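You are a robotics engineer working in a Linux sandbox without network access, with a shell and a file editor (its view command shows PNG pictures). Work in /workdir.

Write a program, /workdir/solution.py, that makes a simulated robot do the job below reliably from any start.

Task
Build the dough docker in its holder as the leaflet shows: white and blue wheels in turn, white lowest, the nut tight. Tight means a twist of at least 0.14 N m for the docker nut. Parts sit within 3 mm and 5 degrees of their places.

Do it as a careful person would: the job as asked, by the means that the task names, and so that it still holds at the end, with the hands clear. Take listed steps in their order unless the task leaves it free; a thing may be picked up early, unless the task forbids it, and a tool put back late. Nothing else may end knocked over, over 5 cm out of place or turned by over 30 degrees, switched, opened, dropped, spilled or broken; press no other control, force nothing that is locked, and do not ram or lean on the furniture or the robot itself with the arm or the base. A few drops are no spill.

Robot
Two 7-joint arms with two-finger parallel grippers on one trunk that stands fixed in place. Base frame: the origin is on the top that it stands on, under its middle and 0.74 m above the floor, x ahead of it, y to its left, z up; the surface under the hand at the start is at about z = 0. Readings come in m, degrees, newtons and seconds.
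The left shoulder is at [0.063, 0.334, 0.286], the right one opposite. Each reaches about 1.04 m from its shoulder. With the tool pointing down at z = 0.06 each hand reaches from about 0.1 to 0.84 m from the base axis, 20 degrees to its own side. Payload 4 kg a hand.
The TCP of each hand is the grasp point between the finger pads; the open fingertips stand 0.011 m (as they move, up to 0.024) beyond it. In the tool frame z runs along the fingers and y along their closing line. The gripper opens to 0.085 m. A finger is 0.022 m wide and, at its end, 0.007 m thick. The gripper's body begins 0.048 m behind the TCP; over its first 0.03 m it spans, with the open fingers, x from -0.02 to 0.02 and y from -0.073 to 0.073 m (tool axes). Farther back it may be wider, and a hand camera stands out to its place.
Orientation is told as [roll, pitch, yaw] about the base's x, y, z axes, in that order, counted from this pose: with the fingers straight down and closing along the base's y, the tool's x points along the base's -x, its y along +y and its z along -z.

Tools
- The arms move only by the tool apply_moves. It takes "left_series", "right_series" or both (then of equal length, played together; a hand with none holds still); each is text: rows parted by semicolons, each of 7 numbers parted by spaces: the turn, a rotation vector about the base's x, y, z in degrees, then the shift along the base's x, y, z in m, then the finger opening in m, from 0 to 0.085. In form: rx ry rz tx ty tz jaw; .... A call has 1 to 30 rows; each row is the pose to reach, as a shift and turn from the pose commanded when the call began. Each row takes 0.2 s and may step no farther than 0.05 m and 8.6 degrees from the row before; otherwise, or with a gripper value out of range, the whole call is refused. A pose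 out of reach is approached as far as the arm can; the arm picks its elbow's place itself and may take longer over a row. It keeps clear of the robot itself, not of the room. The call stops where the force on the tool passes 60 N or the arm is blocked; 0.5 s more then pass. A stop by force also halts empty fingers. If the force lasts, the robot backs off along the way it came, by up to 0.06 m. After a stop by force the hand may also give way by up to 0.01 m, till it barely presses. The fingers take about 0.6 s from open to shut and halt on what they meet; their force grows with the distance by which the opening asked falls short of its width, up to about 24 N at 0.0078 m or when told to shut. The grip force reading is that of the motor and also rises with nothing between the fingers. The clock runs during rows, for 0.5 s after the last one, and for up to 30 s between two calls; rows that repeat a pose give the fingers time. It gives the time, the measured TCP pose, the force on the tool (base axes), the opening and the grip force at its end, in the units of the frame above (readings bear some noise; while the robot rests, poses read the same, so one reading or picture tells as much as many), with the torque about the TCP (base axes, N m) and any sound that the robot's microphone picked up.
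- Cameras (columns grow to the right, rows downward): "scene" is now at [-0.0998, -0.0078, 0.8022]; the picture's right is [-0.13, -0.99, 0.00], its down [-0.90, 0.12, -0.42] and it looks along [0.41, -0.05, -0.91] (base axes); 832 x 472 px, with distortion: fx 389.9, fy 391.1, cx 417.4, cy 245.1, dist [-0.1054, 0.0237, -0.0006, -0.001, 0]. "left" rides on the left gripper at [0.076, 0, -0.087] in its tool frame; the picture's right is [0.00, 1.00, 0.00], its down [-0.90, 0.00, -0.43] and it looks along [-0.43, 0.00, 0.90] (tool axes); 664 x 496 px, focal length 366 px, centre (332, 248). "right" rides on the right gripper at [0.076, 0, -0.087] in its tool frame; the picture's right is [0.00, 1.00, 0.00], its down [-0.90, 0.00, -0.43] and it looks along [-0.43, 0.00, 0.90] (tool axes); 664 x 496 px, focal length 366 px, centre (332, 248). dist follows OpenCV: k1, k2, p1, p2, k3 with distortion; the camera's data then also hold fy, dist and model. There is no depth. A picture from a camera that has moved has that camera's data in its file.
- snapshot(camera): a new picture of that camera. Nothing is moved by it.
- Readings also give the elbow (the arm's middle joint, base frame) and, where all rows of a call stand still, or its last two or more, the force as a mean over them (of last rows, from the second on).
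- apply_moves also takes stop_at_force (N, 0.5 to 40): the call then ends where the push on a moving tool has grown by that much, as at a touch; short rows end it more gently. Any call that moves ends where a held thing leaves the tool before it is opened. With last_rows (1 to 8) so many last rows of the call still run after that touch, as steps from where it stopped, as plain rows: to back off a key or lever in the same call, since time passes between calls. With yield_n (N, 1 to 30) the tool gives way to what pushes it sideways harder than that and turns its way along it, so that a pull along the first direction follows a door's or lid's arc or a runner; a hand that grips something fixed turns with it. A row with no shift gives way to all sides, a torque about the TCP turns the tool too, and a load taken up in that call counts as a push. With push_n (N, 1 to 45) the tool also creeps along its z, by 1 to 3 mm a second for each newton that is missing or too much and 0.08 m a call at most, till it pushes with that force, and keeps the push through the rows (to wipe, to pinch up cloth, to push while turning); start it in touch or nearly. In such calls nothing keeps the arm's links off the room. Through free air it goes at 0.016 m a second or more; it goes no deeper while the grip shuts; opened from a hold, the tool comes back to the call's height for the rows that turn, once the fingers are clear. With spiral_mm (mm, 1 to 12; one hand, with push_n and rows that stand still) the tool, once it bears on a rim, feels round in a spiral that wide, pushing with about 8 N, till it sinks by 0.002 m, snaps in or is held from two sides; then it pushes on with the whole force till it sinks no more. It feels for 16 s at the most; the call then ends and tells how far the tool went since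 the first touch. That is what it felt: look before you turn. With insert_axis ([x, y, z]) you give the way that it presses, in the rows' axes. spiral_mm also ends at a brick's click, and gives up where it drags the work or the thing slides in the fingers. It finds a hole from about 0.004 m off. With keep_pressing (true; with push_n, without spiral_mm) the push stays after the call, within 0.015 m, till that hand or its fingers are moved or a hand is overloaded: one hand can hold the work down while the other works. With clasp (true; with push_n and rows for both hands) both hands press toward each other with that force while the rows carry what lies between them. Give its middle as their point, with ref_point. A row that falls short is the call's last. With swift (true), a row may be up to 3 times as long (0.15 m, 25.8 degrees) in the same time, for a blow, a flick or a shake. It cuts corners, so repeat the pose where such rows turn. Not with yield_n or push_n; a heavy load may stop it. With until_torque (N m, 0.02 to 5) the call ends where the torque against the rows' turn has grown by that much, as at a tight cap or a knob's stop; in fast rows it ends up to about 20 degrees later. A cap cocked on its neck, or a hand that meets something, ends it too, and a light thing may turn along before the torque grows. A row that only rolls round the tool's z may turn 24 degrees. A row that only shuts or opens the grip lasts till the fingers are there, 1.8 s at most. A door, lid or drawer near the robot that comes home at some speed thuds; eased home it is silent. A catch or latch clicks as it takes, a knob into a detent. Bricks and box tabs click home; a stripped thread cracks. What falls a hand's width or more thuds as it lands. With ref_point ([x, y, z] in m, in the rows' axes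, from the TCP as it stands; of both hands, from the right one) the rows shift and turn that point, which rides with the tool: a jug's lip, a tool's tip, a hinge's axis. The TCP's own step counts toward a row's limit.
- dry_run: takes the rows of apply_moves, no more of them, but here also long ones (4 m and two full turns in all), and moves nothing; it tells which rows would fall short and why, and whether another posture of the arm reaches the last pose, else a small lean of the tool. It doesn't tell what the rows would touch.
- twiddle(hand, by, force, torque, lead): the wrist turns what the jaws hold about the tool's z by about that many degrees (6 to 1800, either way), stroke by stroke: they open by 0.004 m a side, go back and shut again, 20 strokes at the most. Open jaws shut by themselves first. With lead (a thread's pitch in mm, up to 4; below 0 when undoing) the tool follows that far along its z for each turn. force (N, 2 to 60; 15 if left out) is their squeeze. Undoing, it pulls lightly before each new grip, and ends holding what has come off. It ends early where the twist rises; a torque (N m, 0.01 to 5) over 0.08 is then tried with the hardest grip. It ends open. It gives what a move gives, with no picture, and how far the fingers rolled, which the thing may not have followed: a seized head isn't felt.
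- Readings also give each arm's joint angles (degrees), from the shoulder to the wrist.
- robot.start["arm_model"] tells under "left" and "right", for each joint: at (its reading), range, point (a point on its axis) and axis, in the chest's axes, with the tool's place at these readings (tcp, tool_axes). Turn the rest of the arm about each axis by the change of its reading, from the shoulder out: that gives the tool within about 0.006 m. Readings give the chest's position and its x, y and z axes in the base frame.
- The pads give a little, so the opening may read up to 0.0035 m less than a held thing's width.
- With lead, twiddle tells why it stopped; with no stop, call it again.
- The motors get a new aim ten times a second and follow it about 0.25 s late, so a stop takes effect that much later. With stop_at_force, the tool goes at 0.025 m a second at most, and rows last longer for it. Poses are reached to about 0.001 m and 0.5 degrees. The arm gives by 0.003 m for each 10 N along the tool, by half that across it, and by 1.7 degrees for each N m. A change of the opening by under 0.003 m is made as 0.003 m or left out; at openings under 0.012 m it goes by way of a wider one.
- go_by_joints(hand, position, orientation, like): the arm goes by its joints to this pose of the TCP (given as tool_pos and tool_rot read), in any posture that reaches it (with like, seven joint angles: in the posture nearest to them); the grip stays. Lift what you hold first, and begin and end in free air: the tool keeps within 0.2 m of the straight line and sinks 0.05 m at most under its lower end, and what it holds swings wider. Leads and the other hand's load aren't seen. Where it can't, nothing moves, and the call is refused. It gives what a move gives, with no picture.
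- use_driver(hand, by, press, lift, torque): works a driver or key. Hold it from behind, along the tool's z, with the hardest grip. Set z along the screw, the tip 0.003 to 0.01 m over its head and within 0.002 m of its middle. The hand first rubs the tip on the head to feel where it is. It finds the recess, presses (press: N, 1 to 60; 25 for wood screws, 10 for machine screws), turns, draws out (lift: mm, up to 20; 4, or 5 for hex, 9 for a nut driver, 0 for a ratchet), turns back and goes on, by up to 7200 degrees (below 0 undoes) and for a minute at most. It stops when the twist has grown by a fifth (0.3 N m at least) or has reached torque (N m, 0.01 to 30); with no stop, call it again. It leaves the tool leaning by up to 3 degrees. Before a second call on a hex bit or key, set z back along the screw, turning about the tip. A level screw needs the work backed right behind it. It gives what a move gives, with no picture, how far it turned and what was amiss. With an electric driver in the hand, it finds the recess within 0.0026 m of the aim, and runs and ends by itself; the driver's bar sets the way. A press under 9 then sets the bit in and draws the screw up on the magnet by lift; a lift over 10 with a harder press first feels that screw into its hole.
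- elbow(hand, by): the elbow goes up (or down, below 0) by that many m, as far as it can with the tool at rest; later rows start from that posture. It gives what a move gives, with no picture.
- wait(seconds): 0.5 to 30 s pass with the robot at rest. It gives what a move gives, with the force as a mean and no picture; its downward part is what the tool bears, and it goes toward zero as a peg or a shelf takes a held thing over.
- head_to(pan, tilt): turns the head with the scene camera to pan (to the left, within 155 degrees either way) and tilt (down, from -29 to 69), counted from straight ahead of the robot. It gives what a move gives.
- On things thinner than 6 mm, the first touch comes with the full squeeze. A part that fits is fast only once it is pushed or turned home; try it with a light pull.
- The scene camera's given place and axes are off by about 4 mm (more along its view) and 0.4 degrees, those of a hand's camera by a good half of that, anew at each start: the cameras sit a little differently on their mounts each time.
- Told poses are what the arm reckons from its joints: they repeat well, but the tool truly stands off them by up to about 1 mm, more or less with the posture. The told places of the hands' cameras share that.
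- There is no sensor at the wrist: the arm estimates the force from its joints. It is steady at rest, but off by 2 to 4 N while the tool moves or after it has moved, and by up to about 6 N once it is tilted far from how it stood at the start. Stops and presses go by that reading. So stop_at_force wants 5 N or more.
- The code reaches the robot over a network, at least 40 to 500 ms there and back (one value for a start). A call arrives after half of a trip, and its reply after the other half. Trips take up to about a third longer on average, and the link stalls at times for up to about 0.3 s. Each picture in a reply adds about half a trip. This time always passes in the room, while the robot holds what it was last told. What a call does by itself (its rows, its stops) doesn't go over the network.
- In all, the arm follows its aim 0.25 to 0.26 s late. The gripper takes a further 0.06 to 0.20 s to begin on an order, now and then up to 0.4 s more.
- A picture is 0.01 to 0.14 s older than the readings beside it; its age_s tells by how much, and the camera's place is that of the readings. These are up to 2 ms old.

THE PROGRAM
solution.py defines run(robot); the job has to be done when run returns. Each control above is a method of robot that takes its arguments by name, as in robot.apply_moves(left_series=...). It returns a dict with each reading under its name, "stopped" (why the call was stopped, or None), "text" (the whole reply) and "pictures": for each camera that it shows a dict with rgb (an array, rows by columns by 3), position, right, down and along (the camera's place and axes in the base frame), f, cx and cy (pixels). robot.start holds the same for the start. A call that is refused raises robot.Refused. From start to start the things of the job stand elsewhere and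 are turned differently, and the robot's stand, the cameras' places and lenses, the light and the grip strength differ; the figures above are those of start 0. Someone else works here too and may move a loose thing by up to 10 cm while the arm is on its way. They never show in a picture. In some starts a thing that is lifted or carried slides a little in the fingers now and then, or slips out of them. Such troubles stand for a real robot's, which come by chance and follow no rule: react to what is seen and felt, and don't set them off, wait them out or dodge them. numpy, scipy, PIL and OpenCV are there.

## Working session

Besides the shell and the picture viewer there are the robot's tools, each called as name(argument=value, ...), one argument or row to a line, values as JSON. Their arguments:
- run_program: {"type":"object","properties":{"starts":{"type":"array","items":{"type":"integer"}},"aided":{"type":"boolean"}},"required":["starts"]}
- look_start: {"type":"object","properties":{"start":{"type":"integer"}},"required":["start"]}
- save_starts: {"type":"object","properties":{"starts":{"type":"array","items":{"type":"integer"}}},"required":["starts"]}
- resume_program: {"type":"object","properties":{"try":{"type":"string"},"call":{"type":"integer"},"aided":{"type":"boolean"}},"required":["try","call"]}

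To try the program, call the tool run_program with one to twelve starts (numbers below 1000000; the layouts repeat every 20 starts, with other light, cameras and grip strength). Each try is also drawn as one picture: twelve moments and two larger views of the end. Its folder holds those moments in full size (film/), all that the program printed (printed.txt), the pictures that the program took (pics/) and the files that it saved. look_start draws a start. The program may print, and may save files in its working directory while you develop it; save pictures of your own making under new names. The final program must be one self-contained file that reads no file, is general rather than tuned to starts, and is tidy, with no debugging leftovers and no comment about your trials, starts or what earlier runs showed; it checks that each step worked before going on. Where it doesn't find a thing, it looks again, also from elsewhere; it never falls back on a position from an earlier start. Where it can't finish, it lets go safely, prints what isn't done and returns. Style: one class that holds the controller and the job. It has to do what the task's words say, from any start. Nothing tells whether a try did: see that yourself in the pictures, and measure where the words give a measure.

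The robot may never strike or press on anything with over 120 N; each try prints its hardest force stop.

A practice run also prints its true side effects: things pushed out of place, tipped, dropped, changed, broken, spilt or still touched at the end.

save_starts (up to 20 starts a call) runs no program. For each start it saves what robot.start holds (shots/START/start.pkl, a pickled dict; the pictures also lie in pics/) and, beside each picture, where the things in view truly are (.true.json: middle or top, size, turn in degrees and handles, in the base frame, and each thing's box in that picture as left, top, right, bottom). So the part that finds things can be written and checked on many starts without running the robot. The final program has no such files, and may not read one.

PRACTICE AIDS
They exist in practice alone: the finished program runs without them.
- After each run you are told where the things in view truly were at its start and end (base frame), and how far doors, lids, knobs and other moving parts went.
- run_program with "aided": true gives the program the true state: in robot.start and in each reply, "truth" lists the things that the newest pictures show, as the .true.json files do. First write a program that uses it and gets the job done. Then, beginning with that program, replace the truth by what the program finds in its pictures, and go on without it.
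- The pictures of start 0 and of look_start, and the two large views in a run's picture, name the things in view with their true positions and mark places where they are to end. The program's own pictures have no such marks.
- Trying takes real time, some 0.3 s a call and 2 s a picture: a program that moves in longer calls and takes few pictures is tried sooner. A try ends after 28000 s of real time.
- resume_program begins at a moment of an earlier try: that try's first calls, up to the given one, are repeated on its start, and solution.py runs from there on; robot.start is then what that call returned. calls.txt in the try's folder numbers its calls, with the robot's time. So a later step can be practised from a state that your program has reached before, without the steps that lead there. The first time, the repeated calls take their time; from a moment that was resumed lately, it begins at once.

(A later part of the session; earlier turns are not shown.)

```bash
cd /workdir && sed -n 900,1368p core.py
```

```text
            promise += 20 * (np.linalg.norm(spots[:, :2] - xy, axis=1) < 0.045)
        near = cdist(spots, spots) < 0.05
        for _ in range(30):
            if found() or not promise.any():
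                break
            best = np.argmax(near @ promise)
            promise[near[best]] = 0
            hand = self.turn_camera_on(spots[best])
            if hand:
                picture = self.take(hand)
                shows = self.note(picture)
                promise[[shows(spot[:2]) for spot in spots]] = 0
                for xy in self.strays(picture, kind)[:3]:
                    if not found():
                        self.rescue(kind, xy)
        return self.plan_grip(kind)

    def turn_camera_on(self, spot, earlier=()):
        """Takes a hand to a free view of this spot, away from these earlier pictures; gives that hand, or None."""
        views = [(self.attitude(yaw), back, aside) for yaw in range(0, 360, 30)
                 for back, aside in ((0.06, 0), (0.02, -0.13), (0.02, 0.13), (-0.07, 0))]
        attitudes = np.array([view[0] for view in views])
        places = np.array([np.r_[spot[:2], TRAVEL_Z] + attitude @ (-back, aside, 0) for attitude, back, aside in views])
        eyes = places + attitudes @ CAMERA
        free = self.distance(spot + np.linspace(0.1, 1, 25)[:, None, None] * (eyes - spot)).min(0)
        alike = sum(np.maximum(0.16 - np.linalg.norm(eyes - picture.place, axis=1), 0) for picture in earlier)
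        options = []
        for hand in HANDS:
            joints, reachable = self.inverse(hand, places, attitudes)
            usable = reachable & (self.clearance(hand, joints, OPEN, planning=True) > 0.015)
            cost = self.effort(hand, joints) - 4000 * np.minimum(free, 0.02) + 300 * alike
            options += [(cost[i], hand, i) for i in np.flatnonzero(usable)]
        for _, hand, i in sorted(options)[:3]:
            if self.approach(hand, places[i], attitudes[i], OPEN):
                return hand
        return None

    # ------------------------------------------------------------------ taking a part

    def effort(self, hand, joints):
        """Roughly the seconds that it takes to get this arm to rows of joint angles."""
        change = 0 if self.parked(self.other(hand)) else 10
        return np.abs(joints - self.joints(hand)).max(1) / 20 + change + 25 * (hand not in self.mounts)

    def grip_pose(self, part, way):
        """The pose at which the closed fingers hold this part with their tips just above the way's floor."""
        shape, attitude, lean = PARTS[part.kind], self.attitude(way.yaw, way.tilt), np.radians(way.tilt)
        tips = self.finger_reach(2 * shape.reach)
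        place = self.drawn_back(np.r_[part.xy, part.top], attitude, way.floor + shape.height)
        place -= attitude @ (way.offset - 0.011 * np.sin(lean), 0, tips - 0.004)
        place[2] = way.floor + 0.0015 + tips * np.cos(lean) + 0.011 * abs(np.sin(lean))
        return place, attitude

    def flat_ways(self, part, hand, stances):
        """The ways to set the fingers round a part that lies flat on the table."""
        pins = PARTS[part.kind].pins
        count = 4 * pins or 36
        yaws = (part.angle if pins else self.state[hand + "_tool_rot"][2]) + np.arange(count) * 360 / count
        ways = []
        for i, yaw in enumerate(yaws):
            for tilt, offset in stances:
                # A wheel is held by two pins a side, but by one where slanted pads would miss the second.
                steady = abs(tilt) <= (0 if pins == 8 else 10) and abs(offset) <= (0 if pins else 0.004)
                off_pins = abs((i if steady else i + 2) % 4 - 2) * bool(pins)
                ways.append(Item(yaw=yaw, tilt=tilt, offset=offset, floor=0.0, play=0.012, steady=steady,
                                 cost=12 * off_pins + abs(tilt) + 2000 * abs(offset) + 25 * (not steady)))
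        return ways

    def stray_ways(self, part, hand, stances):
        """The ways to set the fingers across the width of a part that lies anyhow."""
        yaws = self.state[hand + "_tool_rot"][2] + np.arange(0, 360, 10)
        askew = {yaw: abs(part.axis @ self.attitude(yaw)[:, 1]) for yaw in yaws}
        return [Item(yaw=yaw, tilt=tilt, offset=offset, floor=floor, play=0.007, steady=False,
                     cost=150 * askew[yaw] + abs(tilt) + 2000 * (abs(offset) + floor))
                for yaw in yaws if askew[yaw] < 0.25 for tilt, offset in stances for floor in FLOORS
                if floor < part.top - PARTS[part.kind].height / 2 - 0.001]

    def grips(self, part, hand, ways):
        """Those of these ways in which this hand can take this part, each with its pose and cost."""
        places, attitudes = map(np.array, zip(*(self.grip_pose(part, way) for way in ways)))
        opening = 2 * PARTS[part.kind].reach + ways[0].play
        others = [other for other in self.parts_but(part) if np.linalg.norm(other.xy - part.xy) < 0.15]
        usable, room = np.arange(len(ways)), np.ones(len(ways))
        for z in (0.0, 0.025, 0.05, 0.085, 0.13, TRAVEL_Z - places[:, 2]):
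            joints, reachable = self.inverse(hand, self.drawn_back(places, attitudes, places[:, 2] + z)[usable],
                                             attitudes[usable])
            room[usable] = np.minimum(room[usable], self.clearance(hand, joints, opening, None, others, planning=True))
            keep = reachable & (room[usable] > 0.002)
            usable, joints = usable[keep], joints[keep]
            if not len(usable):
                return []
        onward = np.abs(joints - self.inverse(hand, *self.look_pose())[0]).max(1) / 20
        cost = self.effort(hand, joints) + onward + 3000 * np.maximum(0.012 - room[usable], 0)
        cost += 400 * min(np.linalg.norm(part.xy - self.holder[:2]), 0.13)
        # A grip counts as failed where the camera would not see the part, or where a like one did fail.
        top = np.r_[part.xy, part.top]
        eyes = self.drawn_back(places, attitudes, places[:, 2] + HOVER) + attitudes @ CAMERA
        failed = 1 * (self.distance(top + np.linspace(0.1, 1, 16)[:, None, None] * (eyes - top)).min(0) < 0.004)
        for mishap in self.mishaps_at(part.xy):
            likeness = (attitudes * mishap.attitude).sum(1)
            failed += (likeness[:, 0] > 0.8) & (likeness[:, 2] > 0.997)
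            cost += 20
        return [Item(hand=hand, part=part, place=places[i], attitude=attitudes[i], opening=opening,
                     tilt=ways[i].tilt, steady=ways[i].steady, room=room[i], failed=failed[i],
                     cost=seconds + ways[i].cost + 60 * failed[i]) for i, seconds in zip(usable, cost)]

    def mishaps_at(self, xy):
        return [mishap for mishap in self.mishaps if np.linalg.norm(mishap.xy - xy) < 0.012]

    def trouble_at(self, xy):
        return sum(mishap.weight for mishap in self.mishaps_at(xy))

    def note_mishap(self, xy, attitude=np.eye(3), weight=1):
        self.mishaps.append(Item(xy=xy, attitude=attitude, weight=weight))

    def best_grip(self, parts, ways):
        """The best grip on any of these parts, with the fingers upright if that can be."""
        best = None
        for stances in STANCES:
            options = [grip for part in parts for hand in HANDS
                       for grip in self.grips(part, hand, ways(part, hand, stances))]
            best = min(options + [best] * bool(best), key=lambda grip: grip.cost, default=None)
            if best and best.room > 0.005 and not best.failed:
                break
        return best

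    def plan_grip(self, kind):
        """How to take a part of this kind. One that the stack will hem in, or that lies on another, goes first."""
        def urgent(part):
            return (np.linalg.norm(part.xy - self.holder[:2]) < 0.085
                    or any(np.linalg.norm(part.xy - other.xy) < PARTS[kind].reach + PARTS[other.kind].reach
                           for other in self.parts_but(part)))

        parts = self.usable_parts(kind)
        first = [part for part in parts if urgent(part) and not self.trouble_at(part.xy)]
        return self.best_grip(first, self.flat_ways) or self.best_grip(parts, self.flat_ways)

    def hover_over(self, grip):
        """Takes the open fingers to above the grip, from where the camera shows the part."""
        return self.approach(grip.hand, self.drawn_back(grip.place, grip.attitude, grip.place[2] + HOVER),
                             grip.attitude, grip.opening)

    def pinch(self, hand, kind, middle, tilt):
        """Shuts the fingers on the part whose middle is there, and lifts it. Tells whether they got it."""
        place, attitude = self.tool_pose(hand)
        self.held[hand] = Item(kind=kind, tilt=tilt, middle=attitude.T @ (middle - place) * (1, 0, 1))
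        self.slide(hand, jaw=0)
        if not self.holds(hand):
            self.let_go(hand)
            return False
        self.rise(hand)
        return True

    def take_up(self, grip):
        """Looks at the part from above and, if it lies as planned, takes and lifts it."""
        hand, part = grip.hand, grip.part
        planned = Item(**vars(part))
        if not self.hover_over(grip):
            self.note_mishap(part.xy, grip.attitude)
            return False
        picture = self.take(hand)
        if not self.recognise(picture, part):
            self.note_mishap(part.xy, grip.attitude, weight=3)
            self.parts = self.parts_but(part)
            for xy in self.strays(picture, part.kind):
                if np.linalg.norm(xy - part.xy) < 0.02:
                    self.rescue(part.kind, xy)
            return False
        turned = abs(((part.angle - planned.angle) * PARTS[part.kind].pins + 180) % 360 - 180) > 50
        shift = np.r_[part.xy - planned.xy, 0]
        joints = self.inverse(hand, grip.place + shift, grip.attitude)[0]
        room = self.clearance(hand, joints, grip.opening, None, self.parts_but(part))[0]
        if part.kind != planned.kind or turned or np.linalg.norm(shift) > 0.002 or room < min(grip.room - 0.001, 0.005):
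            return False
        self.slide(hand, self.drawn_back(grip.place + shift, grip.attitude, grip.place[2] + 0.018))
        arrived = self.slide(hand, grip.place + shift, step=0.004, stop_at_force=7)
        top, contrast = self.fit_ring(self.take(hand), self.rims(part.kind), np.r_[part.xy, part.top], 0.004)
        if (arrived and contrast > 0.3 and np.linalg.norm(top[:2] - part.xy) < 0.003
                and self.pinch(hand, part.kind, top - UP * part.top / 2, grip.tilt)):
            self.parts = self.parts_but(part)
            return True
        self.slide(hand, self.drawn_back(*self.aim[hand], grip.place[2] + HOVER))
        self.note_mishap(part.xy, grip.attitude)
        return False

    def rescue(self, kind, xy):
        """Takes a fallen part that stands on its rim or leans on something, and lays it flat on the table."""
        for _ in range(3 if kind in self.astray else 0):
            grip = self.aim_at_stray(kind, xy)
            if grip is None:
                return
            hand, part = grip.hand, grip.part
            self.slide(hand, grip.place, step=0.003, stop_at_force=7)
            across, _, along = part.axis @ grip.attitude
            middle = np.r_[part.xy, part.top - PARTS[kind].height / 2]
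            if (np.linalg.norm(self.aim[hand][0] - grip.place) < 0.006
                    and self.pinch(hand, kind, middle, -np.degrees(np.arctan(across / along)))):
                self.parts = self.parts_but(part)
                self.give_up_load(hand)
                return
            self.rise(hand)
            xy = part.xy
            self.note_mishap(xy, grip.attitude, weight=4)

    def aim_at_stray(self, kind, xy):
        """Looks at a part that lies anyhow from several sides and takes a hand over it; gives the grip, or None."""
        pictures = []
        for _ in range(3):
            hand = self.turn_camera_on(np.r_[xy, 0.015], pictures)
            if hand:
                pictures.append(self.take(hand))
                self.note(pictures[-1])
        for _ in range(2):
            middle, axis, fit = self.fit_pose(pictures, kind, xy) if pictures else (UP, UP, 0)
            stray = Item(kind=kind, xy=middle[:2], top=middle[2] + PARTS[kind].height / 2, axis=axis)
            known = any(np.linalg.norm(part.xy - stray.xy) < 0.006 and part.range < 0.5 for part in self.usable_parts())
            grip = fit > 0.22 and not known and self.best_grip([stray], self.stray_ways)
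            if not grip or not self.hover_over(grip):
                self.note_mishap(xy, weight=8)
                return None
            pictures.append(self.take(grip.hand))
        return grip

    def let_go(self, hand):
        load, self.held[hand] = self.held[hand], None
        self.astray.append(load.kind)
        self.slide(hand, jaw=2 * PARTS[load.kind].reach + 0.012)

    def fetch(self, kind):
        """Gets a part of this kind into a hand, level, and gives that hand."""
        for _ in range(24):
            grip = self.plan_grip(kind) or self.search(kind)
            if grip is None:
                break
            if grip.hand not in self.mounts:
                self.calibrate(grip.hand)
            elif self.take_up(grip):
                if grip.steady:
                    return grip.hand
                self.set_down(grip.hand)
        raise RuntimeError(f"no {kind} could be found and taken")

    def resting_poses(self, hand):
        """Free spots of the table that this hand can take from again, with its pose for laying its load there."""
        load = self.held[hand]
        spots = self.grid(np.arange(0.16, 0.5, 0.03), np.arange(-0.36, 0.37, 0.03), [0.01]).reshape(-1, 3)
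        free = np.minimum(self.distance(spots, self.parts), 0.09)
        cost = 0.1 * np.linalg.norm(spots - self.aim[hand][0], axis=1) - free
        usable = free > 0.04
        for z in (0.0, TRAVEL_Z):
            usable &= self.inverse(hand, spots + z * UP, self.attitude(180))[1]
        spots = spots[usable][np.argsort(cost[usable])]
        for limit in (45, 30, 0):
            attitudes = np.array([self.attitude(yaw, np.clip(load.tilt, -limit, limit)) for yaw in range(0, 360, 20)])
            for spot in spots[:50]:
                places, usable = np.r_[spot[:2], PARTS[load.kind].height / 2] - attitudes @ load.middle, True
                for z in (places[:, 2], TRAVEL_Z):
                    joints, reachable = self.inverse(hand, self.drawn_back(places, attitudes, z), attitudes)
                    usable = usable & reachable & (self.clearance(hand, joints, OPEN, None, self.parts, True) > 0.012)
                if usable.any():
                    i = np.argmin(np.where(usable, self.effort(hand, joints), np.inf))
                    yield spot[:2], places[i], attitudes[i]

    def set_down(self, hand):
        """Lays the held part on the table."""
        kind = self.held[hand].kind
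        for xy, place, attitude in self.resting_poses(hand):
            if self.approach(hand, self.drawn_back(place, attitude, place[2] + 0.035), attitude):
                if self.holds(hand):
                    self.slide(hand, place - 0.0005 * UP, step=0.002, stop_at_force=6)
                    self.parts.append(Item(kind=kind, xy=xy, top=PARTS[kind].height, angle=0.0, range=np.inf))
                    self.mishaps = [mishap for mishap in self.mishaps if np.linalg.norm(mishap.xy - xy) > 0.03]
                self.let_go(hand)
                self.rise(hand)
                return
        raise RuntimeError(f"there is no room to put the {kind} down")

    # ------------------------------------------------------------------ putting a part on the axle

    def see_load(self, hand, picture):
        """Measures how the held part sits in the fingers. Tells whether it was seen."""
        load, (place, attitude) = self.held[hand], self.tool_pose(hand)

        def measure(change, roll):
            level = attitude @ self.attitude(0, load.tilt + change, roll).T
            half = level[:, 2] * PARTS[load.kind].height / 2
            top, fit = self.fit_ring(picture, self.rims(load.kind), place + attitude @ load.middle + half,
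                                     (0.009, 0.002), level, depth=0.008)
            return fit + 0.06 * (change == 0) + 0.02 * (roll == 0), change, roll, top - half

        # A wheel's pins may ride up one of the pads.
        rolls = range(-12, 13, 2) if PARTS[load.kind].pins else [0]
        fit, change, roll, middle = max(measure(0, roll) for roll in rolls)
        if fit < 0.58:
            fit, change, roll, middle = max(measure(change, roll) for change in range(-27, 28, 3))
        if fit < 0.36:
            # Laid down at this slant, it falls flat however it sits in the fingers.
            load.tilt = 40.0
            return False
        load.tilt, load.roll, load.middle = load.tilt + change, roll, attitude.T @ (middle - place)
        return True

    def onto_tip(self, hand):
        """Feels the held part's hole onto the axle's tip. Tells whether it went on."""
        load = self.held[hand]
        for attempt, peck in enumerate(PECKS):
            if attempt < 3 or attempt % 3 == 0:
                if not self.approach(hand, *self.look_pose(tilt=load.tilt)) or not self.holds(hand):
                    return False
                picture = self.take(hand)
                if not self.see_load(hand, picture) or abs(load.tilt) > 12:
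                    return False
                tip = self.find_tip(picture, self.tip, 0.003)
                self.tip = self.tip if tip is None else tip
            attitude = self.attitude(180, load.tilt, load.roll)
            touch = np.r_[self.tip + peck, TIP_Z + PARTS[load.kind].height / 2] - attitude @ load.middle
            self.slide(hand, touch + 0.004 * UP, attitude)
            for _ in range(3):
                if not self.holds(hand):
                    return False
                self.slide(hand, touch - 0.008 * UP, step=0.0015, stop_at_force=6)
                sunk = touch[2] - self.tool_pose(hand)[0][2]
                if sunk > -0.002:
                    break
            if sunk > (0.004 if load.kind == "nut" else 0.0065) and self.holds(hand):
                return True
            self.slide(hand, touch + 0.004 * UP)
        return False

    def on_axle(self, hand, kind, top):
        """Whether a part of this kind shows on the axle with its top at this height."""
        shape = PARTS[kind]
        for yaw in (180, 140):
            self.approach(hand, *self.look_pose(yaw, back=0.0))
            picture = self.take(hand)
            middle, fit = self.fit_ring(picture, [(shape.face, 0, 0)], np.r_[self.tip, top], 0.0015)
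            ring = self.circle(shape.face - 0.003, 36) + middle
            if self.sample(picture, picture.tones[shape.tone], ring[None]).mean() > 0.6 and (shape.pins or fit > 0.32):
                return True
        return False

    def give_up_load(self, hand):
        """Puts the held part back on the table, or opens the fingers if it has gone. Tells whether it was held."""
        self.rise(hand)
        if self.holds(hand):
            self.set_down(hand)
            return True
        self.let_go(hand)
        return False

    def add(self, kind):
        """Puts the next part of the stack on the axle."""
        for _ in range(8):
            hand = self.fetch(kind)
            if self.onto_tip(hand):
                place, attitude = self.aim[hand]
                underside = (attitude @ self.held[hand].middle)[2] - PARTS[kind].height / 2
                lowest = max(TIP_Z - PALM, self.stack_top() - underside + 0.001)
                self.slide(hand, (*place[:2], min(lowest, place[2])), step=0.005, stop_at_force=10)
                self.let_go(hand)
                self.slide(hand, (*place[:2], TRAVEL_Z))
            elif self.give_up_load(hand):
                continue
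            # A part that slipped from the fingers may have fallen onto the axle as well.
            if self.on_axle(hand, kind, self.stack_top(self.placed + 1)):
                self.placed += 1
                self.astray.remove(kind)
                return
            self.search(kind, STACK[self.placed:].count(kind))
        raise RuntimeError(f"the {kind} could not be put on the axle")

    # ------------------------------------------------------------------ the nut

    def twiddle(self, hand, by, **options):
        """Turns the nut; gives how far the fingers rolled and whether something stopped them."""
        try:
            reply = self.call("twiddle", hand=hand, by=by, lead=np.sign(by) * 1000 * PITCH, force=15, **options)
        except self.robot.Refused:
            reply = {**self.call("wait", seconds=0.5), "fingers rolled": 0.0, "stopped": "refused"}
        self.aim[hand], self.jaw[hand] = self.tool_pose(hand), self.gap(hand)
        return abs(reply["fingers rolled"]), bool(reply["stopped"])

    def round_nut(self, hand, turned):
        """Brings the open fingers upright round the nut, which has been turned this far, without rolling the wrist."""
        underside = NUT_TOP - PARTS["nut"].height + PITCH * max(NUT_TURN - turned, 0) / 360
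        place = np.r_[self.tip, underside + 0.001 + self.finger_reach(2 * PARTS["nut"].reach)]
        self.slide(hand, place, self.attitude(self.state[hand + "_tool_rot"][2]), NUT_OPENING, step=0.004)

    def measure_twist(self, hand):
        """Leans on the nut by small turns, with the hardest grip; gives the twist that it withstood."""
        def reading():
            return self.call("wait", seconds=0.5)[hand + "_torque"][2]

        self.slide(hand, jaw=0)
        rest, twists = reading(), [0.0, 0.0]
        while len(twists) < 16 and min(twists[-2:]) < TIGHTEN:
            self.slide(hand, attitude=self.turn("z", -0.35) @ self.aim[hand][1])
            twists.append(reading() - rest)
        self.slide(hand, jaw=NUT_OPENING)
        return np.minimum(twists[:-1], twists[1:]).max()

    def run_nut_down(self, hand):
        """Turns the nut that sits on the axle's tip until it stops; gives its twist and how far it was turned."""
        self.round_nut(hand, 0)
        self.slide(hand, jaw=0)
        self.slide(hand, self.aim[hand][0] - 0.004 * UP, step=0.001, stop_at_force=5)
        turned = twist = 0.0
        for _ in range(16):
            self.slide(hand, jaw=0)
            if self.gap(hand) < 2 * PARTS["nut"].reach - 0.003:
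                break
            angle, stopped = self.twiddle(hand, 300, torque=TIGHTEN)
            turned += angle
            self.round_nut(hand, turned)
            if stopped and angle < 20 or turned > NUT_TURN + 300:
                twist = self.measure_twist(hand)
                if twist > TIGHT + 0.03:
                    break
        self.slide(hand, jaw=NUT_OPENING)
        self.rise(hand)
        return twist, turned

    def take_nut_off(self, hand, turned):
        """Undoes a nut that did not go home and lays it on the table."""
        self.approach(hand, *self.look_pose(back=0.0), NUT_OPENING)
        self.round_nut(hand, turned)
        self.held[hand] = Item(kind="nut", tilt=0.0, middle=np.array([0, 0, 0.018]))
        self.slide(hand, jaw=0)
        if self.holds(hand):
            self.twiddle(hand, -min(turned + 360, 1800))
            self.slide(hand, jaw=0)
        self.give_up_load(hand)

    def fasten(self):
        """Screws the nut on; gives the twist that it withstands."""
        for _ in range(6):
            hand = self.fetch("nut")
            if self.onto_tip(hand):
                self.let_go(hand)
            elif self.give_up_load(hand) or not self.on_axle(hand, "nut", NUT_TOP + PITCH * NUT_TURN / 360):
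                continue
            twist, turned = self.run_nut_down(hand)
            if turned > 0.7 * NUT_TURN and twist >= TIGHT:
                return twist
            if turned > 0.7 * NUT_TURN and self.on_axle(hand, "nut", NUT_TOP):
                raise RuntimeError(f"the nut is on, but withstands only {twist:.2f} N m")
            self.take_nut_off(hand, turned)
        raise RuntimeError("the nut could not be screwed on")

    # ------------------------------------------------------------------ the job

    def build(self):
        try:
            self.survey()
            for kind in STACK:
                self.add(kind)
            print(f"The dough docker is built; its nut withstands {self.fasten():.2f} N m.")
        except Exception as trouble:
            print(f"Stopped: {trouble}. Not done: {', '.join(STACK[self.placed:] + ['nut'])}.")
        for hand in HANDS:
            self.stand_clear(hand)

    def stand_clear(self, hand):
        try:
            if self.held[hand]:
                self.give_up_load(hand)
            self.park(hand)
        except (RuntimeError, self.robot.Refused) as trouble:
            print(f"The {hand} hand is not parked: {trouble}.")
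```

```bash
cd /workdir && (cat core.py; printf '\n\ndef run(robot):\n    DockerBuilder(robot).build()\n') > solution.py && cp solution.py final_v1.py && python -c "import ast,sys; ast.parse(open('solution.py').read()); print('ok')" && tail -n 16 solution.py && grep -n "print(\|open(\|imwrite\|truth\|pickle\|np.save\|np.load" solution.py; awk 'length>120' solution.py | wc -l
```

```text
ok
        except Exception as trouble:
            print(f"Stopped: {trouble}. Not done: {', '.join(STACK[self.placed:] + ['nut'])}.")
        for hand in HANDS:
            self.stand_clear(hand)

    def stand_clear(self, hand):
        try:
            if self.held[hand]:
                self.give_up_load(hand)
            self.park(hand)
        except (RuntimeError, self.robot.Refused) as trouble:
            print(f"The {hand} hand is not parked: {trouble}.")


def run(robot):
    DockerBuilder(robot).build()
1356:            print(f"The dough docker is built; its nut withstands {self.fasten():.2f} N m.")
1358:            print(f"Stopped: {trouble}. Not done: {', '.join(STACK[self.placed:] + ['nut'])}.")
1368:            print(f"The {hand} hand is not parked: {trouble}.")
0
```

run_program(
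  starts=[13415,14516,15617,16718,17819,18920,20021,21124,22226,23327,24430,25532],
)

```text
start 13415: the program ran to its end; ended at 806 s after 369 calls; force stops 0; side effects: none; picture: runs/021_start13415/film.png
truly, at the start (base frame, m): end disc middle [0.417, 0.208, 0.004], turned -169.0 degrees; white pin wheel middle [0.16, 0.298, 0.005], turned 6.0 degrees; wheel spacer middle [0.417, 0.101, 0.005], turned -104.0 degrees; blue pin wheel middle [0.265, 0.292, 0.005], turned 146.0 degrees; wheel spacer middle [0.093, -0.054, 0.005], turned 180.0 degrees; white pin wheel middle [0.189, 0.414, 0.005], turned -102.0 degrees; wheel spacer middle [0.247, -0.048, 0.005], turned 15.0 degrees; wheel spacer middle [0.17, -0.145, 0.005], turned 131.0 degrees; white pin wheel middle [0.257, 0.204, 0.005], turned 90.0 degrees; wheel spacer middle [0.218, 0.032, 0.005], turned -47.0 degrees; blue pin wheel middle [0.371, 0.41, 0.005], turned 169.0 degrees; end disc middle [0.354, -0.138, 0.004], turned -29.0 degrees; docker nut middle [0.168, 0.071, 0.006], turned -75.0 degrees; docker frame middle [0.345, 0.078, 0.097], turned -90.0 degrees; leaflet middle [0.559, 0.155, 0.133], turned -89.0 degrees; copper hopper middle [0.39, 0.608, 0.022], turned -90.0 degrees
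truly, at the end (base frame, m): white pin wheel middle [0.345, 0.167, 0.09], turned 16.0 degrees; blue pin wheel middle [0.345, 0.167, 0.071], turned 158.0 degrees; white pin wheel middle [0.345, 0.167, 0.13], turned -166.0 degrees; blue pin wheel middle [0.345, 0.167, 0.15], turned -114.0 degrees; white pin wheel middle [0.345, 0.167, 0.051], turned -45.0 degrees; blue pin wheel middle [0.345, 0.167, 0.11], turned 113.0 degrees; end disc middle [0.345, 0.167, 0.159], turned 34.0 degrees; docker nut middle [0.345, 0.167, 0.172], turned -72.0 degrees
The dough docker is built; its nut withstands 0.25 N m.

start 14516: the program ran to its end; ended at 775 s after 323 calls; force stops 0; side effects: none; picture: runs/021_start14516/film.png
truly, at the start (base frame, m): end disc middle [0.237, -0.223, 0.004], turned -67.0 degrees; white pin wheel middle [0.364, 0.136, 0.005], turned -56.0 degrees; wheel spacer middle [0.48, -0.154, 0.005], turned 113.0 degrees; blue pin wheel middle [0.527, 0.214, 0.005], turned 112.0 degrees; wheel spacer middle [0.141, -0.052, 0.005], turned 44.0 degrees; white pin wheel middle [0.461, 0.085, 0.005], turned -127.0 degrees; wheel spacer middle [0.184, -0.183, 0.005], turned -15.0 degrees; blue pin wheel middle [0.106, 0.103, 0.005], turned 115.0 degrees; wheel spacer middle [0.3, -0.257, 0.005], turned 100.0 degrees; white pin wheel middle [0.248, 0.104, 0.005], turned 174.0 degrees; wheel spacer middle [0.306, -0.047, 0.005], turned 113.0 degrees; blue pin wheel middle [0.47, -0.064, 0.005], turned 114.0 degrees; end disc middle [0.263, -0.117, 0.004], turned -101.0 degrees; docker nut middle [0.307, -0.195, 0.006], turned -108.0 degrees; docker frame middle [0.395, -0.172, 0.097], turned -90.0 degrees; leaflet middle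 [0.621, -0.104, 0.133], turned -90.0 degrees
truly, at the end (base frame, m): end disc middle [0.396, -0.082, 0.159], turned -37.0 degrees; white pin wheel middle [0.395, -0.082, 0.09], turned -75.0 degrees; blue pin wheel middle [0.396, -0.082, 0.15], turned 68.0 degrees; white pin wheel middle [0.396, -0.082, 0.13], turned -135.0 degrees; blue pin wheel middle [0.396, -0.082, 0.11], turned 67.0 degrees; white pin wheel middle [0.395, -0.082, 0.051], turned 135.0 degrees; blue pin wheel middle [0.396, -0.082, 0.071], turned 114.0 degrees; docker nut middle [0.395, -0.082, 0.172], turned 33.0 degrees
The dough docker is built; its nut withstands 0.20 N m.

start 15617: the program ran to its end; ended at 797 s after 336 calls; force stops 0; side effects: none; picture: runs/021_start15617/film.png
truly, at the start (base frame, m): end disc middle [0.27, -0.219, 0.004], turned 85.0 degrees; white pin wheel middle [0.133, -0.144, 0.005], turned -21.0 degrees; wheel spacer middle [0.224, -0.189, 0.005], turned 112.0 degrees; blue pin wheel middle [0.285, 0.255, 0.005], turned 91.0 degrees; wheel spacer middle [0.442, 0.26, 0.005], turned 4.0 degrees; white pin wheel middle [0.229, 0.13, 0.005], turned 60.0 degrees; wheel spacer middle [0.312, -0.14, 0.005], turned -166.0 degrees; blue pin wheel middle [0.086, 0.209, 0.005], turned 1.0 degrees; wheel spacer middle [0.317, 0.08, 0.005], turned 169.0 degrees; white pin wheel middle [0.317, 0.163, 0.005], turned 5.0 degrees; wheel spacer middle [0.349, -0.295, 0.005], turned 17.0 degrees; blue pin wheel middle [0.52, 0.198, 0.005], turned 177.0 degrees; end disc middle [0.214, -0.28, 0.004], turned -51.0 degrees; docker nut middle [0.269, -0.086, 0.006], turned -55.0 degrees; docker frame middle [0.395, -0.072, 0.097],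 turned -90.0 degrees; leaflet middle [0.557, -0.106, 0.133], turned -91.0 degrees
truly, at the end (base frame, m): white pin wheel middle [0.395, 0.018, 0.13], turned -18.0 degrees; blue pin wheel middle [0.395, 0.018, 0.11], turned 23.0 degrees; white pin wheel middle [0.395, 0.018, 0.09], turned 75.0 degrees; blue pin wheel middle [0.395, 0.018, 0.15], turned 32.0 degrees; white pin wheel middle [0.395, 0.017, 0.051], turned -77.0 degrees; blue pin wheel middle [0.395, 0.018, 0.071], turned 156.0 degrees; end disc middle [0.395, 0.018, 0.159], turned -72.0 degrees; docker nut middle [0.395, 0.017, 0.172], turned -36.0 degrees
The dough docker is built; its nut withstands 0.27 N m.

start 16718: the program ran to its end; ended at 762 s after 341 calls; force stops 0; side effects: none; picture: runs/021_start16718/film.png
truly, at the start (base frame, m): end disc middle [0.173, -0.07, 0.004], turned 65.0 degrees; white pin wheel middle [0.119, 0.06, 0.005], turned -90.0 degrees; wheel spacer middle [0.228, -0.046, 0.005], turned 114.0 degrees; blue pin wheel middle [0.29, 0.184, 0.005], turned 96.0 degrees; wheel spacer middle [0.151, -0.119, 0.005], turned -5.0 degrees; white pin wheel middle [0.325, 0.095, 0.005], turned 101.0 degrees; wheel spacer middle [0.145, -0.182, 0.005], turned -171.0 degrees; blue pin wheel middle [0.076, 0.211, 0.005], turned -18.0 degrees; wheel spacer middle [0.383, -0.112, 0.005], turned 115.0 degrees; white pin wheel middle [0.211, 0.117, 0.005], turned -1.0 degrees; wheel spacer middle [0.232, -0.315, 0.005], turned -25.0 degrees; blue pin wheel middle [0.083, -0.054, 0.005], turned -86.0 degrees; end disc middle [0.145, -0.268, 0.004], turned -37.0 degrees; docker nut middle [0.313, -0.291, 0.006], turned 68.0 degrees; leaflet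 middle [0.516, -0.046, 0.133], turned -90.0 degrees; docker frame middle [0.295, -0.122, 0.097], turned -90.0 degrees
truly, at the end (base frame, m): white pin wheel middle [0.295, -0.032, 0.13], turned -76.0 degrees; blue pin wheel middle [0.295, -0.032, 0.071], turned 90.0 degrees; white pin wheel middle [0.295, -0.032, 0.09], turned 80.0 degrees; blue pin wheel middle [0.295, -0.032, 0.11], turned 23.0 degrees; white pin wheel middle [0.295, -0.032, 0.051], turned -15.0 degrees; blue pin wheel middle [0.295, -0.032, 0.15], turned -65.0 degrees; end disc middle [0.295, -0.032, 0.159], turned -59.0 degrees; docker nut middle [0.295, -0.032, 0.172], turned 98.0 degrees
The dough docker is built; its nut withstands 0.39 N m.

start 17819: the program ran to its end; ended at 838 s after 365 calls; force stops 0; side effects: none; picture: runs/021_start17819/film.png
truly, at the start (base frame, m): end disc middle [0.196, -0.204, 0.004], turned 126.0 degrees; white pin wheel middle [0.26, -0.119, 0.005], turned 100.0 degrees; wheel spacer middle [0.282, 0.059, 0.005], turned -60.0 degrees; blue pin wheel middle [0.301, 0.274, 0.005], turned -96.0 degrees; wheel spacer middle [0.091, -0.151, 0.005], turned -143.0 degrees; white pin wheel middle [0.391, 0.152, 0.005], turned -8.0 degrees; wheel spacer middle [0.136, -0.163, 0.005], turned 87.0 degrees; blue pin wheel middle [0.249, 0.145, 0.005], turned -2.0 degrees; wheel spacer middle [0.235, 0.036, 0.005], turned 87.0 degrees; white pin wheel middle [0.125, 0.209, 0.005], turned -33.0 degrees; wheel spacer middle [0.268, -0.239, 0.005], turned -72.0 degrees; blue pin wheel middle [0.441, 0.291, 0.005], turned -112.0 degrees; end disc middle [0.132, -0.288, 0.004], turned 2.0 degrees; docker nut middle [0.148,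 0.017, 0.006], turned -119.0 degrees; docker frame middle [0.345, -0.072, 0.097], turned -90.0 degrees; leaflet middle [0.558, -0.003, 0.133], turned -89.0 degrees
truly, at the end (base frame, m): white pin wheel middle [0.345, 0.017, 0.09], turned -105.0 degrees; blue pin wheel middle [0.345, 0.017, 0.15], turned -156.0 degrees; white pin wheel middle [0.345, 0.017, 0.051], turned -14.0 degrees; blue pin wheel middle [0.345, 0.017, 0.071], turned -21.0 degrees; white pin wheel middle [0.345, 0.017, 0.13], turned -16.0 degrees; blue pin wheel middle [0.345, 0.017, 0.11], turned -112.0 degrees; end disc middle [0.345, 0.017, 0.159], turned 9.0 degrees; docker nut middle [0.345, 0.017, 0.172], turned -107.0 degrees
The dough docker is built; its nut withstands 0.20 N m.

start 18920: the program ran to its end; ended at 758 s after 322 calls; force stops 0; side effects: none; picture: runs/021_start18920/film.png
truly, at the start (base frame, m): end disc middle [0.1, -0.066, 0.004], turned 96.0 degrees; white pin wheel middle [0.077, -0.138, 0.005], turned 7.0 degrees; wheel spacer middle [0.129, 0.223, 0.005], turned 146.0 degrees; blue pin wheel middle [0.214, -0.008, 0.005], turned 22.0 degrees; wheel spacer middle [0.212, 0.174, 0.005], turned -40.0 degrees; white pin wheel middle [0.103, 0.051, 0.005], turned -53.0 degrees; wheel spacer middle [0.152, -0.227, 0.005], turned 66.0 degrees; blue pin wheel middle [0.303, 0.294, 0.005], turned 2.0 degrees; wheel spacer middle [0.18, -0.33, 0.005], turned -123.0 degrees; white pin wheel middle [0.281, 0.087, 0.005], turned 20.0 degrees; wheel spacer middle [0.26, -0.11, 0.005], turned 88.0 degrees; blue pin wheel middle [0.401, 0.152, 0.005], turned 98.0 degrees; end disc middle [0.249, -0.23, 0.004], turned -179.0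 degrees; docker nut middle [0.245, -0.168, 0.006], turned -177.0 degrees; leaflet middle [0.517, -0.113, 0.133], turned -88.0 degrees; docker frame middle [0.345, -0.122, 0.097], turned -90.0 degrees
truly, at the end (base frame, m): end disc middle [0.345, -0.032, 0.159], turned 113.0 degrees; white pin wheel middle [0.346, -0.033, 0.09], turned 44.0 degrees; blue pin wheel middle [0.346, -0.033, 0.071], turned 22.0 degrees; white pin wheel middle [0.346, -0.032, 0.13], turned -133.0 degrees; blue pin wheel middle [0.345, -0.032, 0.15], turned 21.0 degrees; white pin wheel middle [0.345, -0.032, 0.051], turned 11.0 degrees; blue pin wheel middle [0.346, -0.033, 0.11], turned 112.0 degrees; docker nut middle [0.345, -0.032, 0.172], turned -123.0 degrees
The dough docker is built; its nut withstands 0.28 N m.

start 20021: the program ran to its end; ended at 727 s after 340 calls; force stops 0; side effects: none; picture: runs/021_start20021/film.png
truly, at the start (base frame, m): end disc middle [0.238, 0.031, 0.004], turned 15.0 degrees; white pin wheel middle [0.309, 0.251, 0.005], turned 91.0 degrees; wheel spacer middle [0.412, 0.211, 0.005], turned -26.0 degrees; blue pin wheel middle [0.327, 0.158, 0.005], turned -78.0 degrees; wheel spacer middle [0.256, -0.172, 0.005], turned 122.0 degrees; white pin wheel middle [0.465, 0.048, 0.005], turned -10.0 degrees; wheel spacer middle [0.235, -0.115, 0.005], turned -164.0 degrees; blue pin wheel middle [0.397, 0.285, 0.005], turned 88.0 degrees; wheel spacer middle [0.287, 0.02, 0.005], turned -65.0 degrees; white pin wheel middle [0.442, 0.142, 0.005], turned -120.0 degrees; wheel spacer middle [0.425, -0.214, 0.005], turned -133.0 degrees; blue pin wheel middle [0.494, 0.301, 0.005], turned 47.0 degrees; end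 disc middle [0.169, 0.027, 0.004], turned -180.0 degrees; docker nut middle [0.307, -0.172, 0.006], turned -152.0 degrees; docker frame middle [0.395, -0.072, 0.097], turned -90.0 degrees; leaflet middle [0.621, -0.017, 0.133], turned -91.0 degrees
truly, at the end (base frame, m): white pin wheel middle [0.395, 0.018, 0.13], turned 44.0 degrees; blue pin wheel middle [0.396, 0.017, 0.071], turned -114.0 degrees; white pin wheel middle [0.395, 0.018, 0.051], turned -13.0 degrees; blue pin wheel middle [0.395, 0.018, 0.11], turned 22.0 degrees; white pin wheel middle [0.395, 0.018, 0.09], turned -135.0 degrees; blue pin wheel middle [0.395, 0.018, 0.15], turned 66.0 degrees; end disc middle [0.395, 0.018, 0.159], turned -141.0 degrees; docker nut middle [0.395, 0.017, 0.172], turned -107.0 degrees
The dough docker is built; its nut withstands 0.44 N m.

start 21124: the program ran to its end; ended at 682 s after 324 calls; force stops 0; side effects: none; picture: runs/021_start21124/film.png
truly, at the start (base frame, m): end disc middle [0.158, -0.126, 0.004], turned 110.0 degrees; white pin wheel middle [0.363, 0.141, 0.005], turned 133.0 degrees; wheel spacer middle [0.488, 0.045, 0.005], turned 93.0 degrees; blue pin wheel middle [0.273, -0.025, 0.005], turned -3.0 degrees; wheel spacer middle [0.455, -0.045, 0.005], turned -124.0 degrees; white pin wheel middle [0.465, 0.117, 0.005], turned -92.0 degrees; wheel spacer middle [0.317, -0.266, 0.005], turned 126.0 degrees; blue pin wheel middle [0.141, 0.202, 0.005], turned -155.0 degrees; wheel spacer middle [0.235, -0.189, 0.005], turned 14.0 degrees; white pin wheel middle [0.279, -0.116, 0.005], turned 131.0 degrees; wheel spacer middle [0.22, -0.263, 0.005], turned -74.0 degrees; blue pin wheel middle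 [0.365, 0.28, 0.005], turned -172.0 degrees; end disc middle [0.258, 0.16, 0.004], turned 98.0 degrees; docker nut middle [0.341, -0.209, 0.006], turned 46.0 degrees; docker frame middle [0.395, -0.072, 0.097], turned -90.0 degrees; leaflet middle [0.62, 0.011, 0.133], turned -91.0 degrees
truly, at the end (base frame, m): end disc middle [0.395, 0.018, 0.159], turned 171.0 degrees; white pin wheel middle [0.395, 0.017, 0.09], turned 136.0 degrees; blue pin wheel middle [0.395, 0.017, 0.071], turned -24.0 degrees; white pin wheel middle [0.395, 0.018, 0.051], turned -76.0 degrees; blue pin wheel middle [0.395, 0.017, 0.11], turned 157.0 degrees; white pin wheel middle [0.395, 0.018, 0.13], turned 165.0 degrees; blue pin wheel middle [0.395, 0.018, 0.15], turned 157.0 degrees; docker nut middle [0.395, 0.018, 0.172], turned 46.0 degrees
The dough docker is built; its nut withstands 0.36 N m.

start 22226: the program ran to its end; ended at 682 s after 322 calls; force stops 0; side effects: none; picture: runs/021_start22226/film.png
truly, at the start (base frame, m): end disc middle [0.359, -0.272, 0.004], turned -125.0 degrees; white pin wheel middle [0.107, -0.188, 0.005], turned -86.0 degrees; wheel spacer middle [0.033, 0.107, 0.005], turned -17.0 degrees; blue pin wheel middle [0.249, 0.099, 0.005], turned 179.0 degrees; wheel spacer middle [0.19, 0.084, 0.005], turned -65.0 degrees; white pin wheel middle [0.36, -0.022, 0.005], turned -91.0 degrees; wheel spacer middle [0.251, 0.043, 0.005], turned -75.0 degrees; blue pin wheel middle [0.125, 0.138, 0.005], turned 110.0 degrees; wheel spacer middle [0.311, 0.039, 0.005], turned -107.0 degrees; white pin wheel middle [0.288, 0.251, 0.005], turned 148.0 degrees; wheel spacer middle [0.139, -0.282, 0.005], turned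 135.0 degrees; blue pin wheel middle [0.196, -0.032, 0.005], turned 157.0 degrees; end disc middle [0.087, 0.04, 0.004], turned 61.0 degrees; docker nut middle [0.193, -0.135, 0.006], turned 178.0 degrees; docker frame middle [0.295, -0.122, 0.097], turned -90.0 degrees; leaflet middle [0.518, -0.037, 0.133], turned -89.0 degrees
truly, at the end (base frame, m): white pin wheel middle [0.295, -0.032, 0.13], turned -105.0 degrees; blue pin wheel middle [0.295, -0.032, 0.15], turned 157.0 degrees; white pin wheel middle [0.295, -0.032, 0.051], turned -77.0 degrees; blue pin wheel middle [0.295, -0.032, 0.11], turned 68.0 degrees; white pin wheel middle [0.295, -0.032, 0.09], turned 104.0 degrees; blue pin wheel middle [0.295, -0.032, 0.071], turned 116.0 degrees; end disc middle [0.295, -0.032, 0.159], turned 33.0 degrees; docker nut middle [0.295, -0.032, 0.172], turned -122.0 degrees
The dough docker is built; its nut withstands 0.22 N m.

start 23327: the program ran to its end; ended at 801 s after 337 calls; force stops 0; side effects: none; picture: runs/021_start23327/film.png
truly, at the start (base frame, m): end disc middle [0.168, -0.356, 0.004], turned 78.0 degrees; white pin wheel middle [0.109, -0.067, 0.005], turned 78.0 degrees; wheel spacer middle [0.333, -0.367, 0.005], turned -40.0 degrees; blue pin wheel middle [0.23, 0.188, 0.005], turned -179.0 degrees; wheel spacer middle [0.149, 0.094, 0.005], turned -106.0 degrees; white pin wheel middle [0.363, 0.025, 0.005], turned -38.0 degrees; wheel spacer middle [0.295, -0.093, 0.005], turned 149.0 degrees; blue pin wheel middle [0.486, 0.189, 0.005], turned -161.0 degrees; wheel spacer middle [0.201, -0.188, 0.005], turned -112.0 degrees; white pin wheel middle [0.055, 0.136, 0.005], turned -112.0 degrees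; wheel spacer middle [0.255, -0.344, 0.005], turned 77.0 degrees; blue pin wheel middle [0.468, 0.076, 0.005], turned 27.0 degrees; end disc middle [0.24, -0.012, 0.004], turned -169.0 degrees; docker nut middle [0.259, -0.252, 0.006], turned 97.0 degrees; docker frame middle [0.345, -0.172, 0.097], turned -90.0 degrees; leaflet middle [0.562, -0.197, 0.133], turned -87.0 degrees
truly, at the end (base frame, m): end disc middle [0.345, -0.082, 0.159], turned 45.0 degrees; white pin wheel middle [0.345, -0.082, 0.09], turned 77.0 degrees; blue pin wheel middle [0.345, -0.083, 0.071], turned 157.0 degrees; white pin wheel middle [0.345, -0.082, 0.051], turned -77.0 degrees; blue pin wheel middle [0.345, -0.082, 0.15], turned 157.0 degrees; white pin wheel middle [0.345, -0.082, 0.13], turned 167.0 degrees; blue pin wheel middle [0.345, -0.082, 0.11], turned -22.0 degrees; docker nut middle [0.345, -0.082, 0.172], turned -132.0 degrees
The dough docker is built; its nut withstands 0.25 N m.

start 24430: the program ran to its end; ended at 754 s after 335 calls; force stops 0; side effects: none; picture: runs/021_start24430/film.png
truly, at the start (base frame, m): end disc middle [0.319, -0.371, 0.004], turned -139.0 degrees; white pin wheel middle [0.179, -0.022, 0.005], turned 45.0 degrees; wheel spacer middle [0.295, -0.126, 0.005], turned -165.0 degrees; blue pin wheel middle [0.336, 0.153, 0.005], turned -125.0 degrees; wheel spacer middle [0.49, -0.151, 0.005], turned -7.0 degrees; white pin wheel middle [0.442, 0.138, 0.005], turned 24.0 degrees; wheel spacer middle [0.293, -0.19, 0.005], turned -54.0 degrees; blue pin wheel middle [0.149, 0.217, 0.005], turned -167.0 degrees; wheel spacer middle [0.254, -0.316, 0.005], turned 159.0 degrees; white pin wheel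 middle [0.193, -0.108, 0.005], turned -93.0 degrees; wheel spacer middle [0.315, -0.007, 0.005], turned 97.0 degrees; blue pin wheel middle [0.466, 0.32, 0.005], turned 163.0 degrees; end disc middle [0.465, -0.09, 0.004], turned -173.0 degrees; docker nut middle [0.271, -0.077, 0.006], turned -32.0 degrees; docker frame middle [0.395, -0.072, 0.097], turned -90.0 degrees; leaflet middle [0.614, -0.002, 0.133], turned -90.0 degrees
truly, at the end (base frame, m): white pin wheel middle [0.395, 0.017, 0.051], turned 14.0 degrees; blue pin wheel middle [0.395, 0.017, 0.071], turned -148.0 degrees; white pin wheel middle [0.395, 0.017, 0.09], turned 13.0 degrees; blue pin wheel middle [0.395, 0.017, 0.11], turned -157.0 degrees; white pin wheel middle [0.395, 0.017, 0.13], turned -75.0 degrees; blue pin wheel middle [0.396, 0.017, 0.15], turned 113.0 degrees; end disc middle [0.396, 0.017, 0.159], turned 156.0 degrees; docker nut middle [0.395, 0.017, 0.172], turned -1.0 degrees
The dough docker is built; its nut withstands 0.25 N m.

start 25532: the program ran to its end; ended at 704 s after 324 calls; force stops 0; side effects: none; picture: runs/021_start25532/film.png
truly, at the start (base frame, m): end disc middle [0.473, -0.107, 0.004], turned 11.0 degrees; white pin wheel middle [0.183, 0.301, 0.005], turned -59.0 degrees; wheel spacer middle [0.45, 0.129, 0.005], turned -161.0 degrees; blue pin wheel middle [0.468, -0.035, 0.005], turned -81.0 degrees; wheel spacer middle [0.252, -0.057, 0.005], turned -23.0 degrees; white pin wheel middle [0.3, 0.199, 0.005], turned -56.0 degrees; wheel spacer middle [0.193, -0.113, 0.005], turned 106.0 degrees; blue pin wheel middle [0.157, 0.102, 0.005], turned 30.0 degrees; wheel spacer middle [0.412, -0.237, 0.005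], turned 176.0 degrees; white pin wheel middle [0.348, 0.112, 0.005], turned 96.0 degrees; wheel spacer middle [0.328, -0.19, 0.005], turned 69.0 degrees; blue pin wheel middle [0.467, 0.269, 0.005], turned -53.0 degrees; end disc middle [0.239, -0.223, 0.004], turned -19.0 degrees; docker nut middle [0.228, 0.01, 0.006], turned 167.0 degrees; docker frame middle [0.395, -0.072, 0.097], turned -90.0 degrees; leaflet middle [0.614, -0.002, 0.133], turned -90.0 degrees
truly, at the end (base frame, m): end disc middle [0.395, 0.017, 0.159], turned 38.0 degrees; white pin wheel middle [0.395, 0.017, 0.13], turned -76.0 degrees; blue pin wheel middle [0.395, 0.018, 0.071], turned -67.0 degrees; white pin wheel middle [0.395, 0.017, 0.09], turned -76.0 degrees; blue pin wheel middle [0.395, 0.017, 0.15], turned 22.0 degrees; wheel spacer middle [0.395, 0.017, 0.12], turned -152.0 degrees; white pin wheel middle [0.395, 0.018, 0.051], turned 104.0 degrees; wheel spacer middle [0.395, 0.017, 0.14], turned -173.0 degrees; blue pin wheel middle [0.395, 0.018, 0.11], turned -68.0 degrees; docker nut middle [0.395, 0.017, 0.172], turned 157.0 degrees
The dough docker is built; its nut withstands 0.27 N m.
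```

```bash
cd /workdir && ls runs/021_start13415 && head -30 runs/021_start13415/calls.txt | cut -c1-220 && for d in runs/021_*; do echo "$d calls=$(wc -l < $d/calls.txt) scene=$(grep -c 'scene' $d/calls.txt)"; done
```

```text
calls.txt
film
film.png
pics
printed.txt
solution.py
1 4.2 s go_by_joints
2 7.4 s go_by_joints
3 8.8 s head_to
4 8.9 s snapshot
5 22.0 s go_by_joints
6 22.9 s apply_moves
7 23.0 s snapshot
8 25.8 s apply_moves
9 25.9 s snapshot
10 31.7 s go_by_joints
11 32.6 s apply_moves
12 32.7 s snapshot
13 35.3 s apply_moves
14 35.5 s snapshot
15 41.1 s go_by_joints
16 42.2 s apply_moves
17 42.3 s snapshot
18 45.1 s apply_moves
19 45.3 s snapshot
20 65.6 s go_by_joints
21 67.6 s apply_moves
22 67.7 s snapshot
23 69.2 s apply_moves
24 70.9 s apply_moves
25 71.0 s snapshot
26 72.8 s apply_moves
27 75.0 s apply_moves
28 76.9 s apply_moves
29 77.0 s snapshot
30 78.5 s apply_moves
runs/021_start13415 calls=369 scene=0
runs/021_start14516 calls=323 scene=0
runs/021_start15617 calls=336 scene=0
runs/021_start16718 calls=341 scene=0
runs/021_start17819 calls=365 scene=0
runs/021_start18920 calls=322 scene=0
runs/021_start20021 calls=340 scene=0
runs/021_start21124 calls=324 scene=0
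runs/021_start22226 calls=322 scene=0
runs/021_start23327 calls=337 scene=0
runs/021_start24430 calls=335 scene=0
runs/021_start25532 calls=324 scene=0
```

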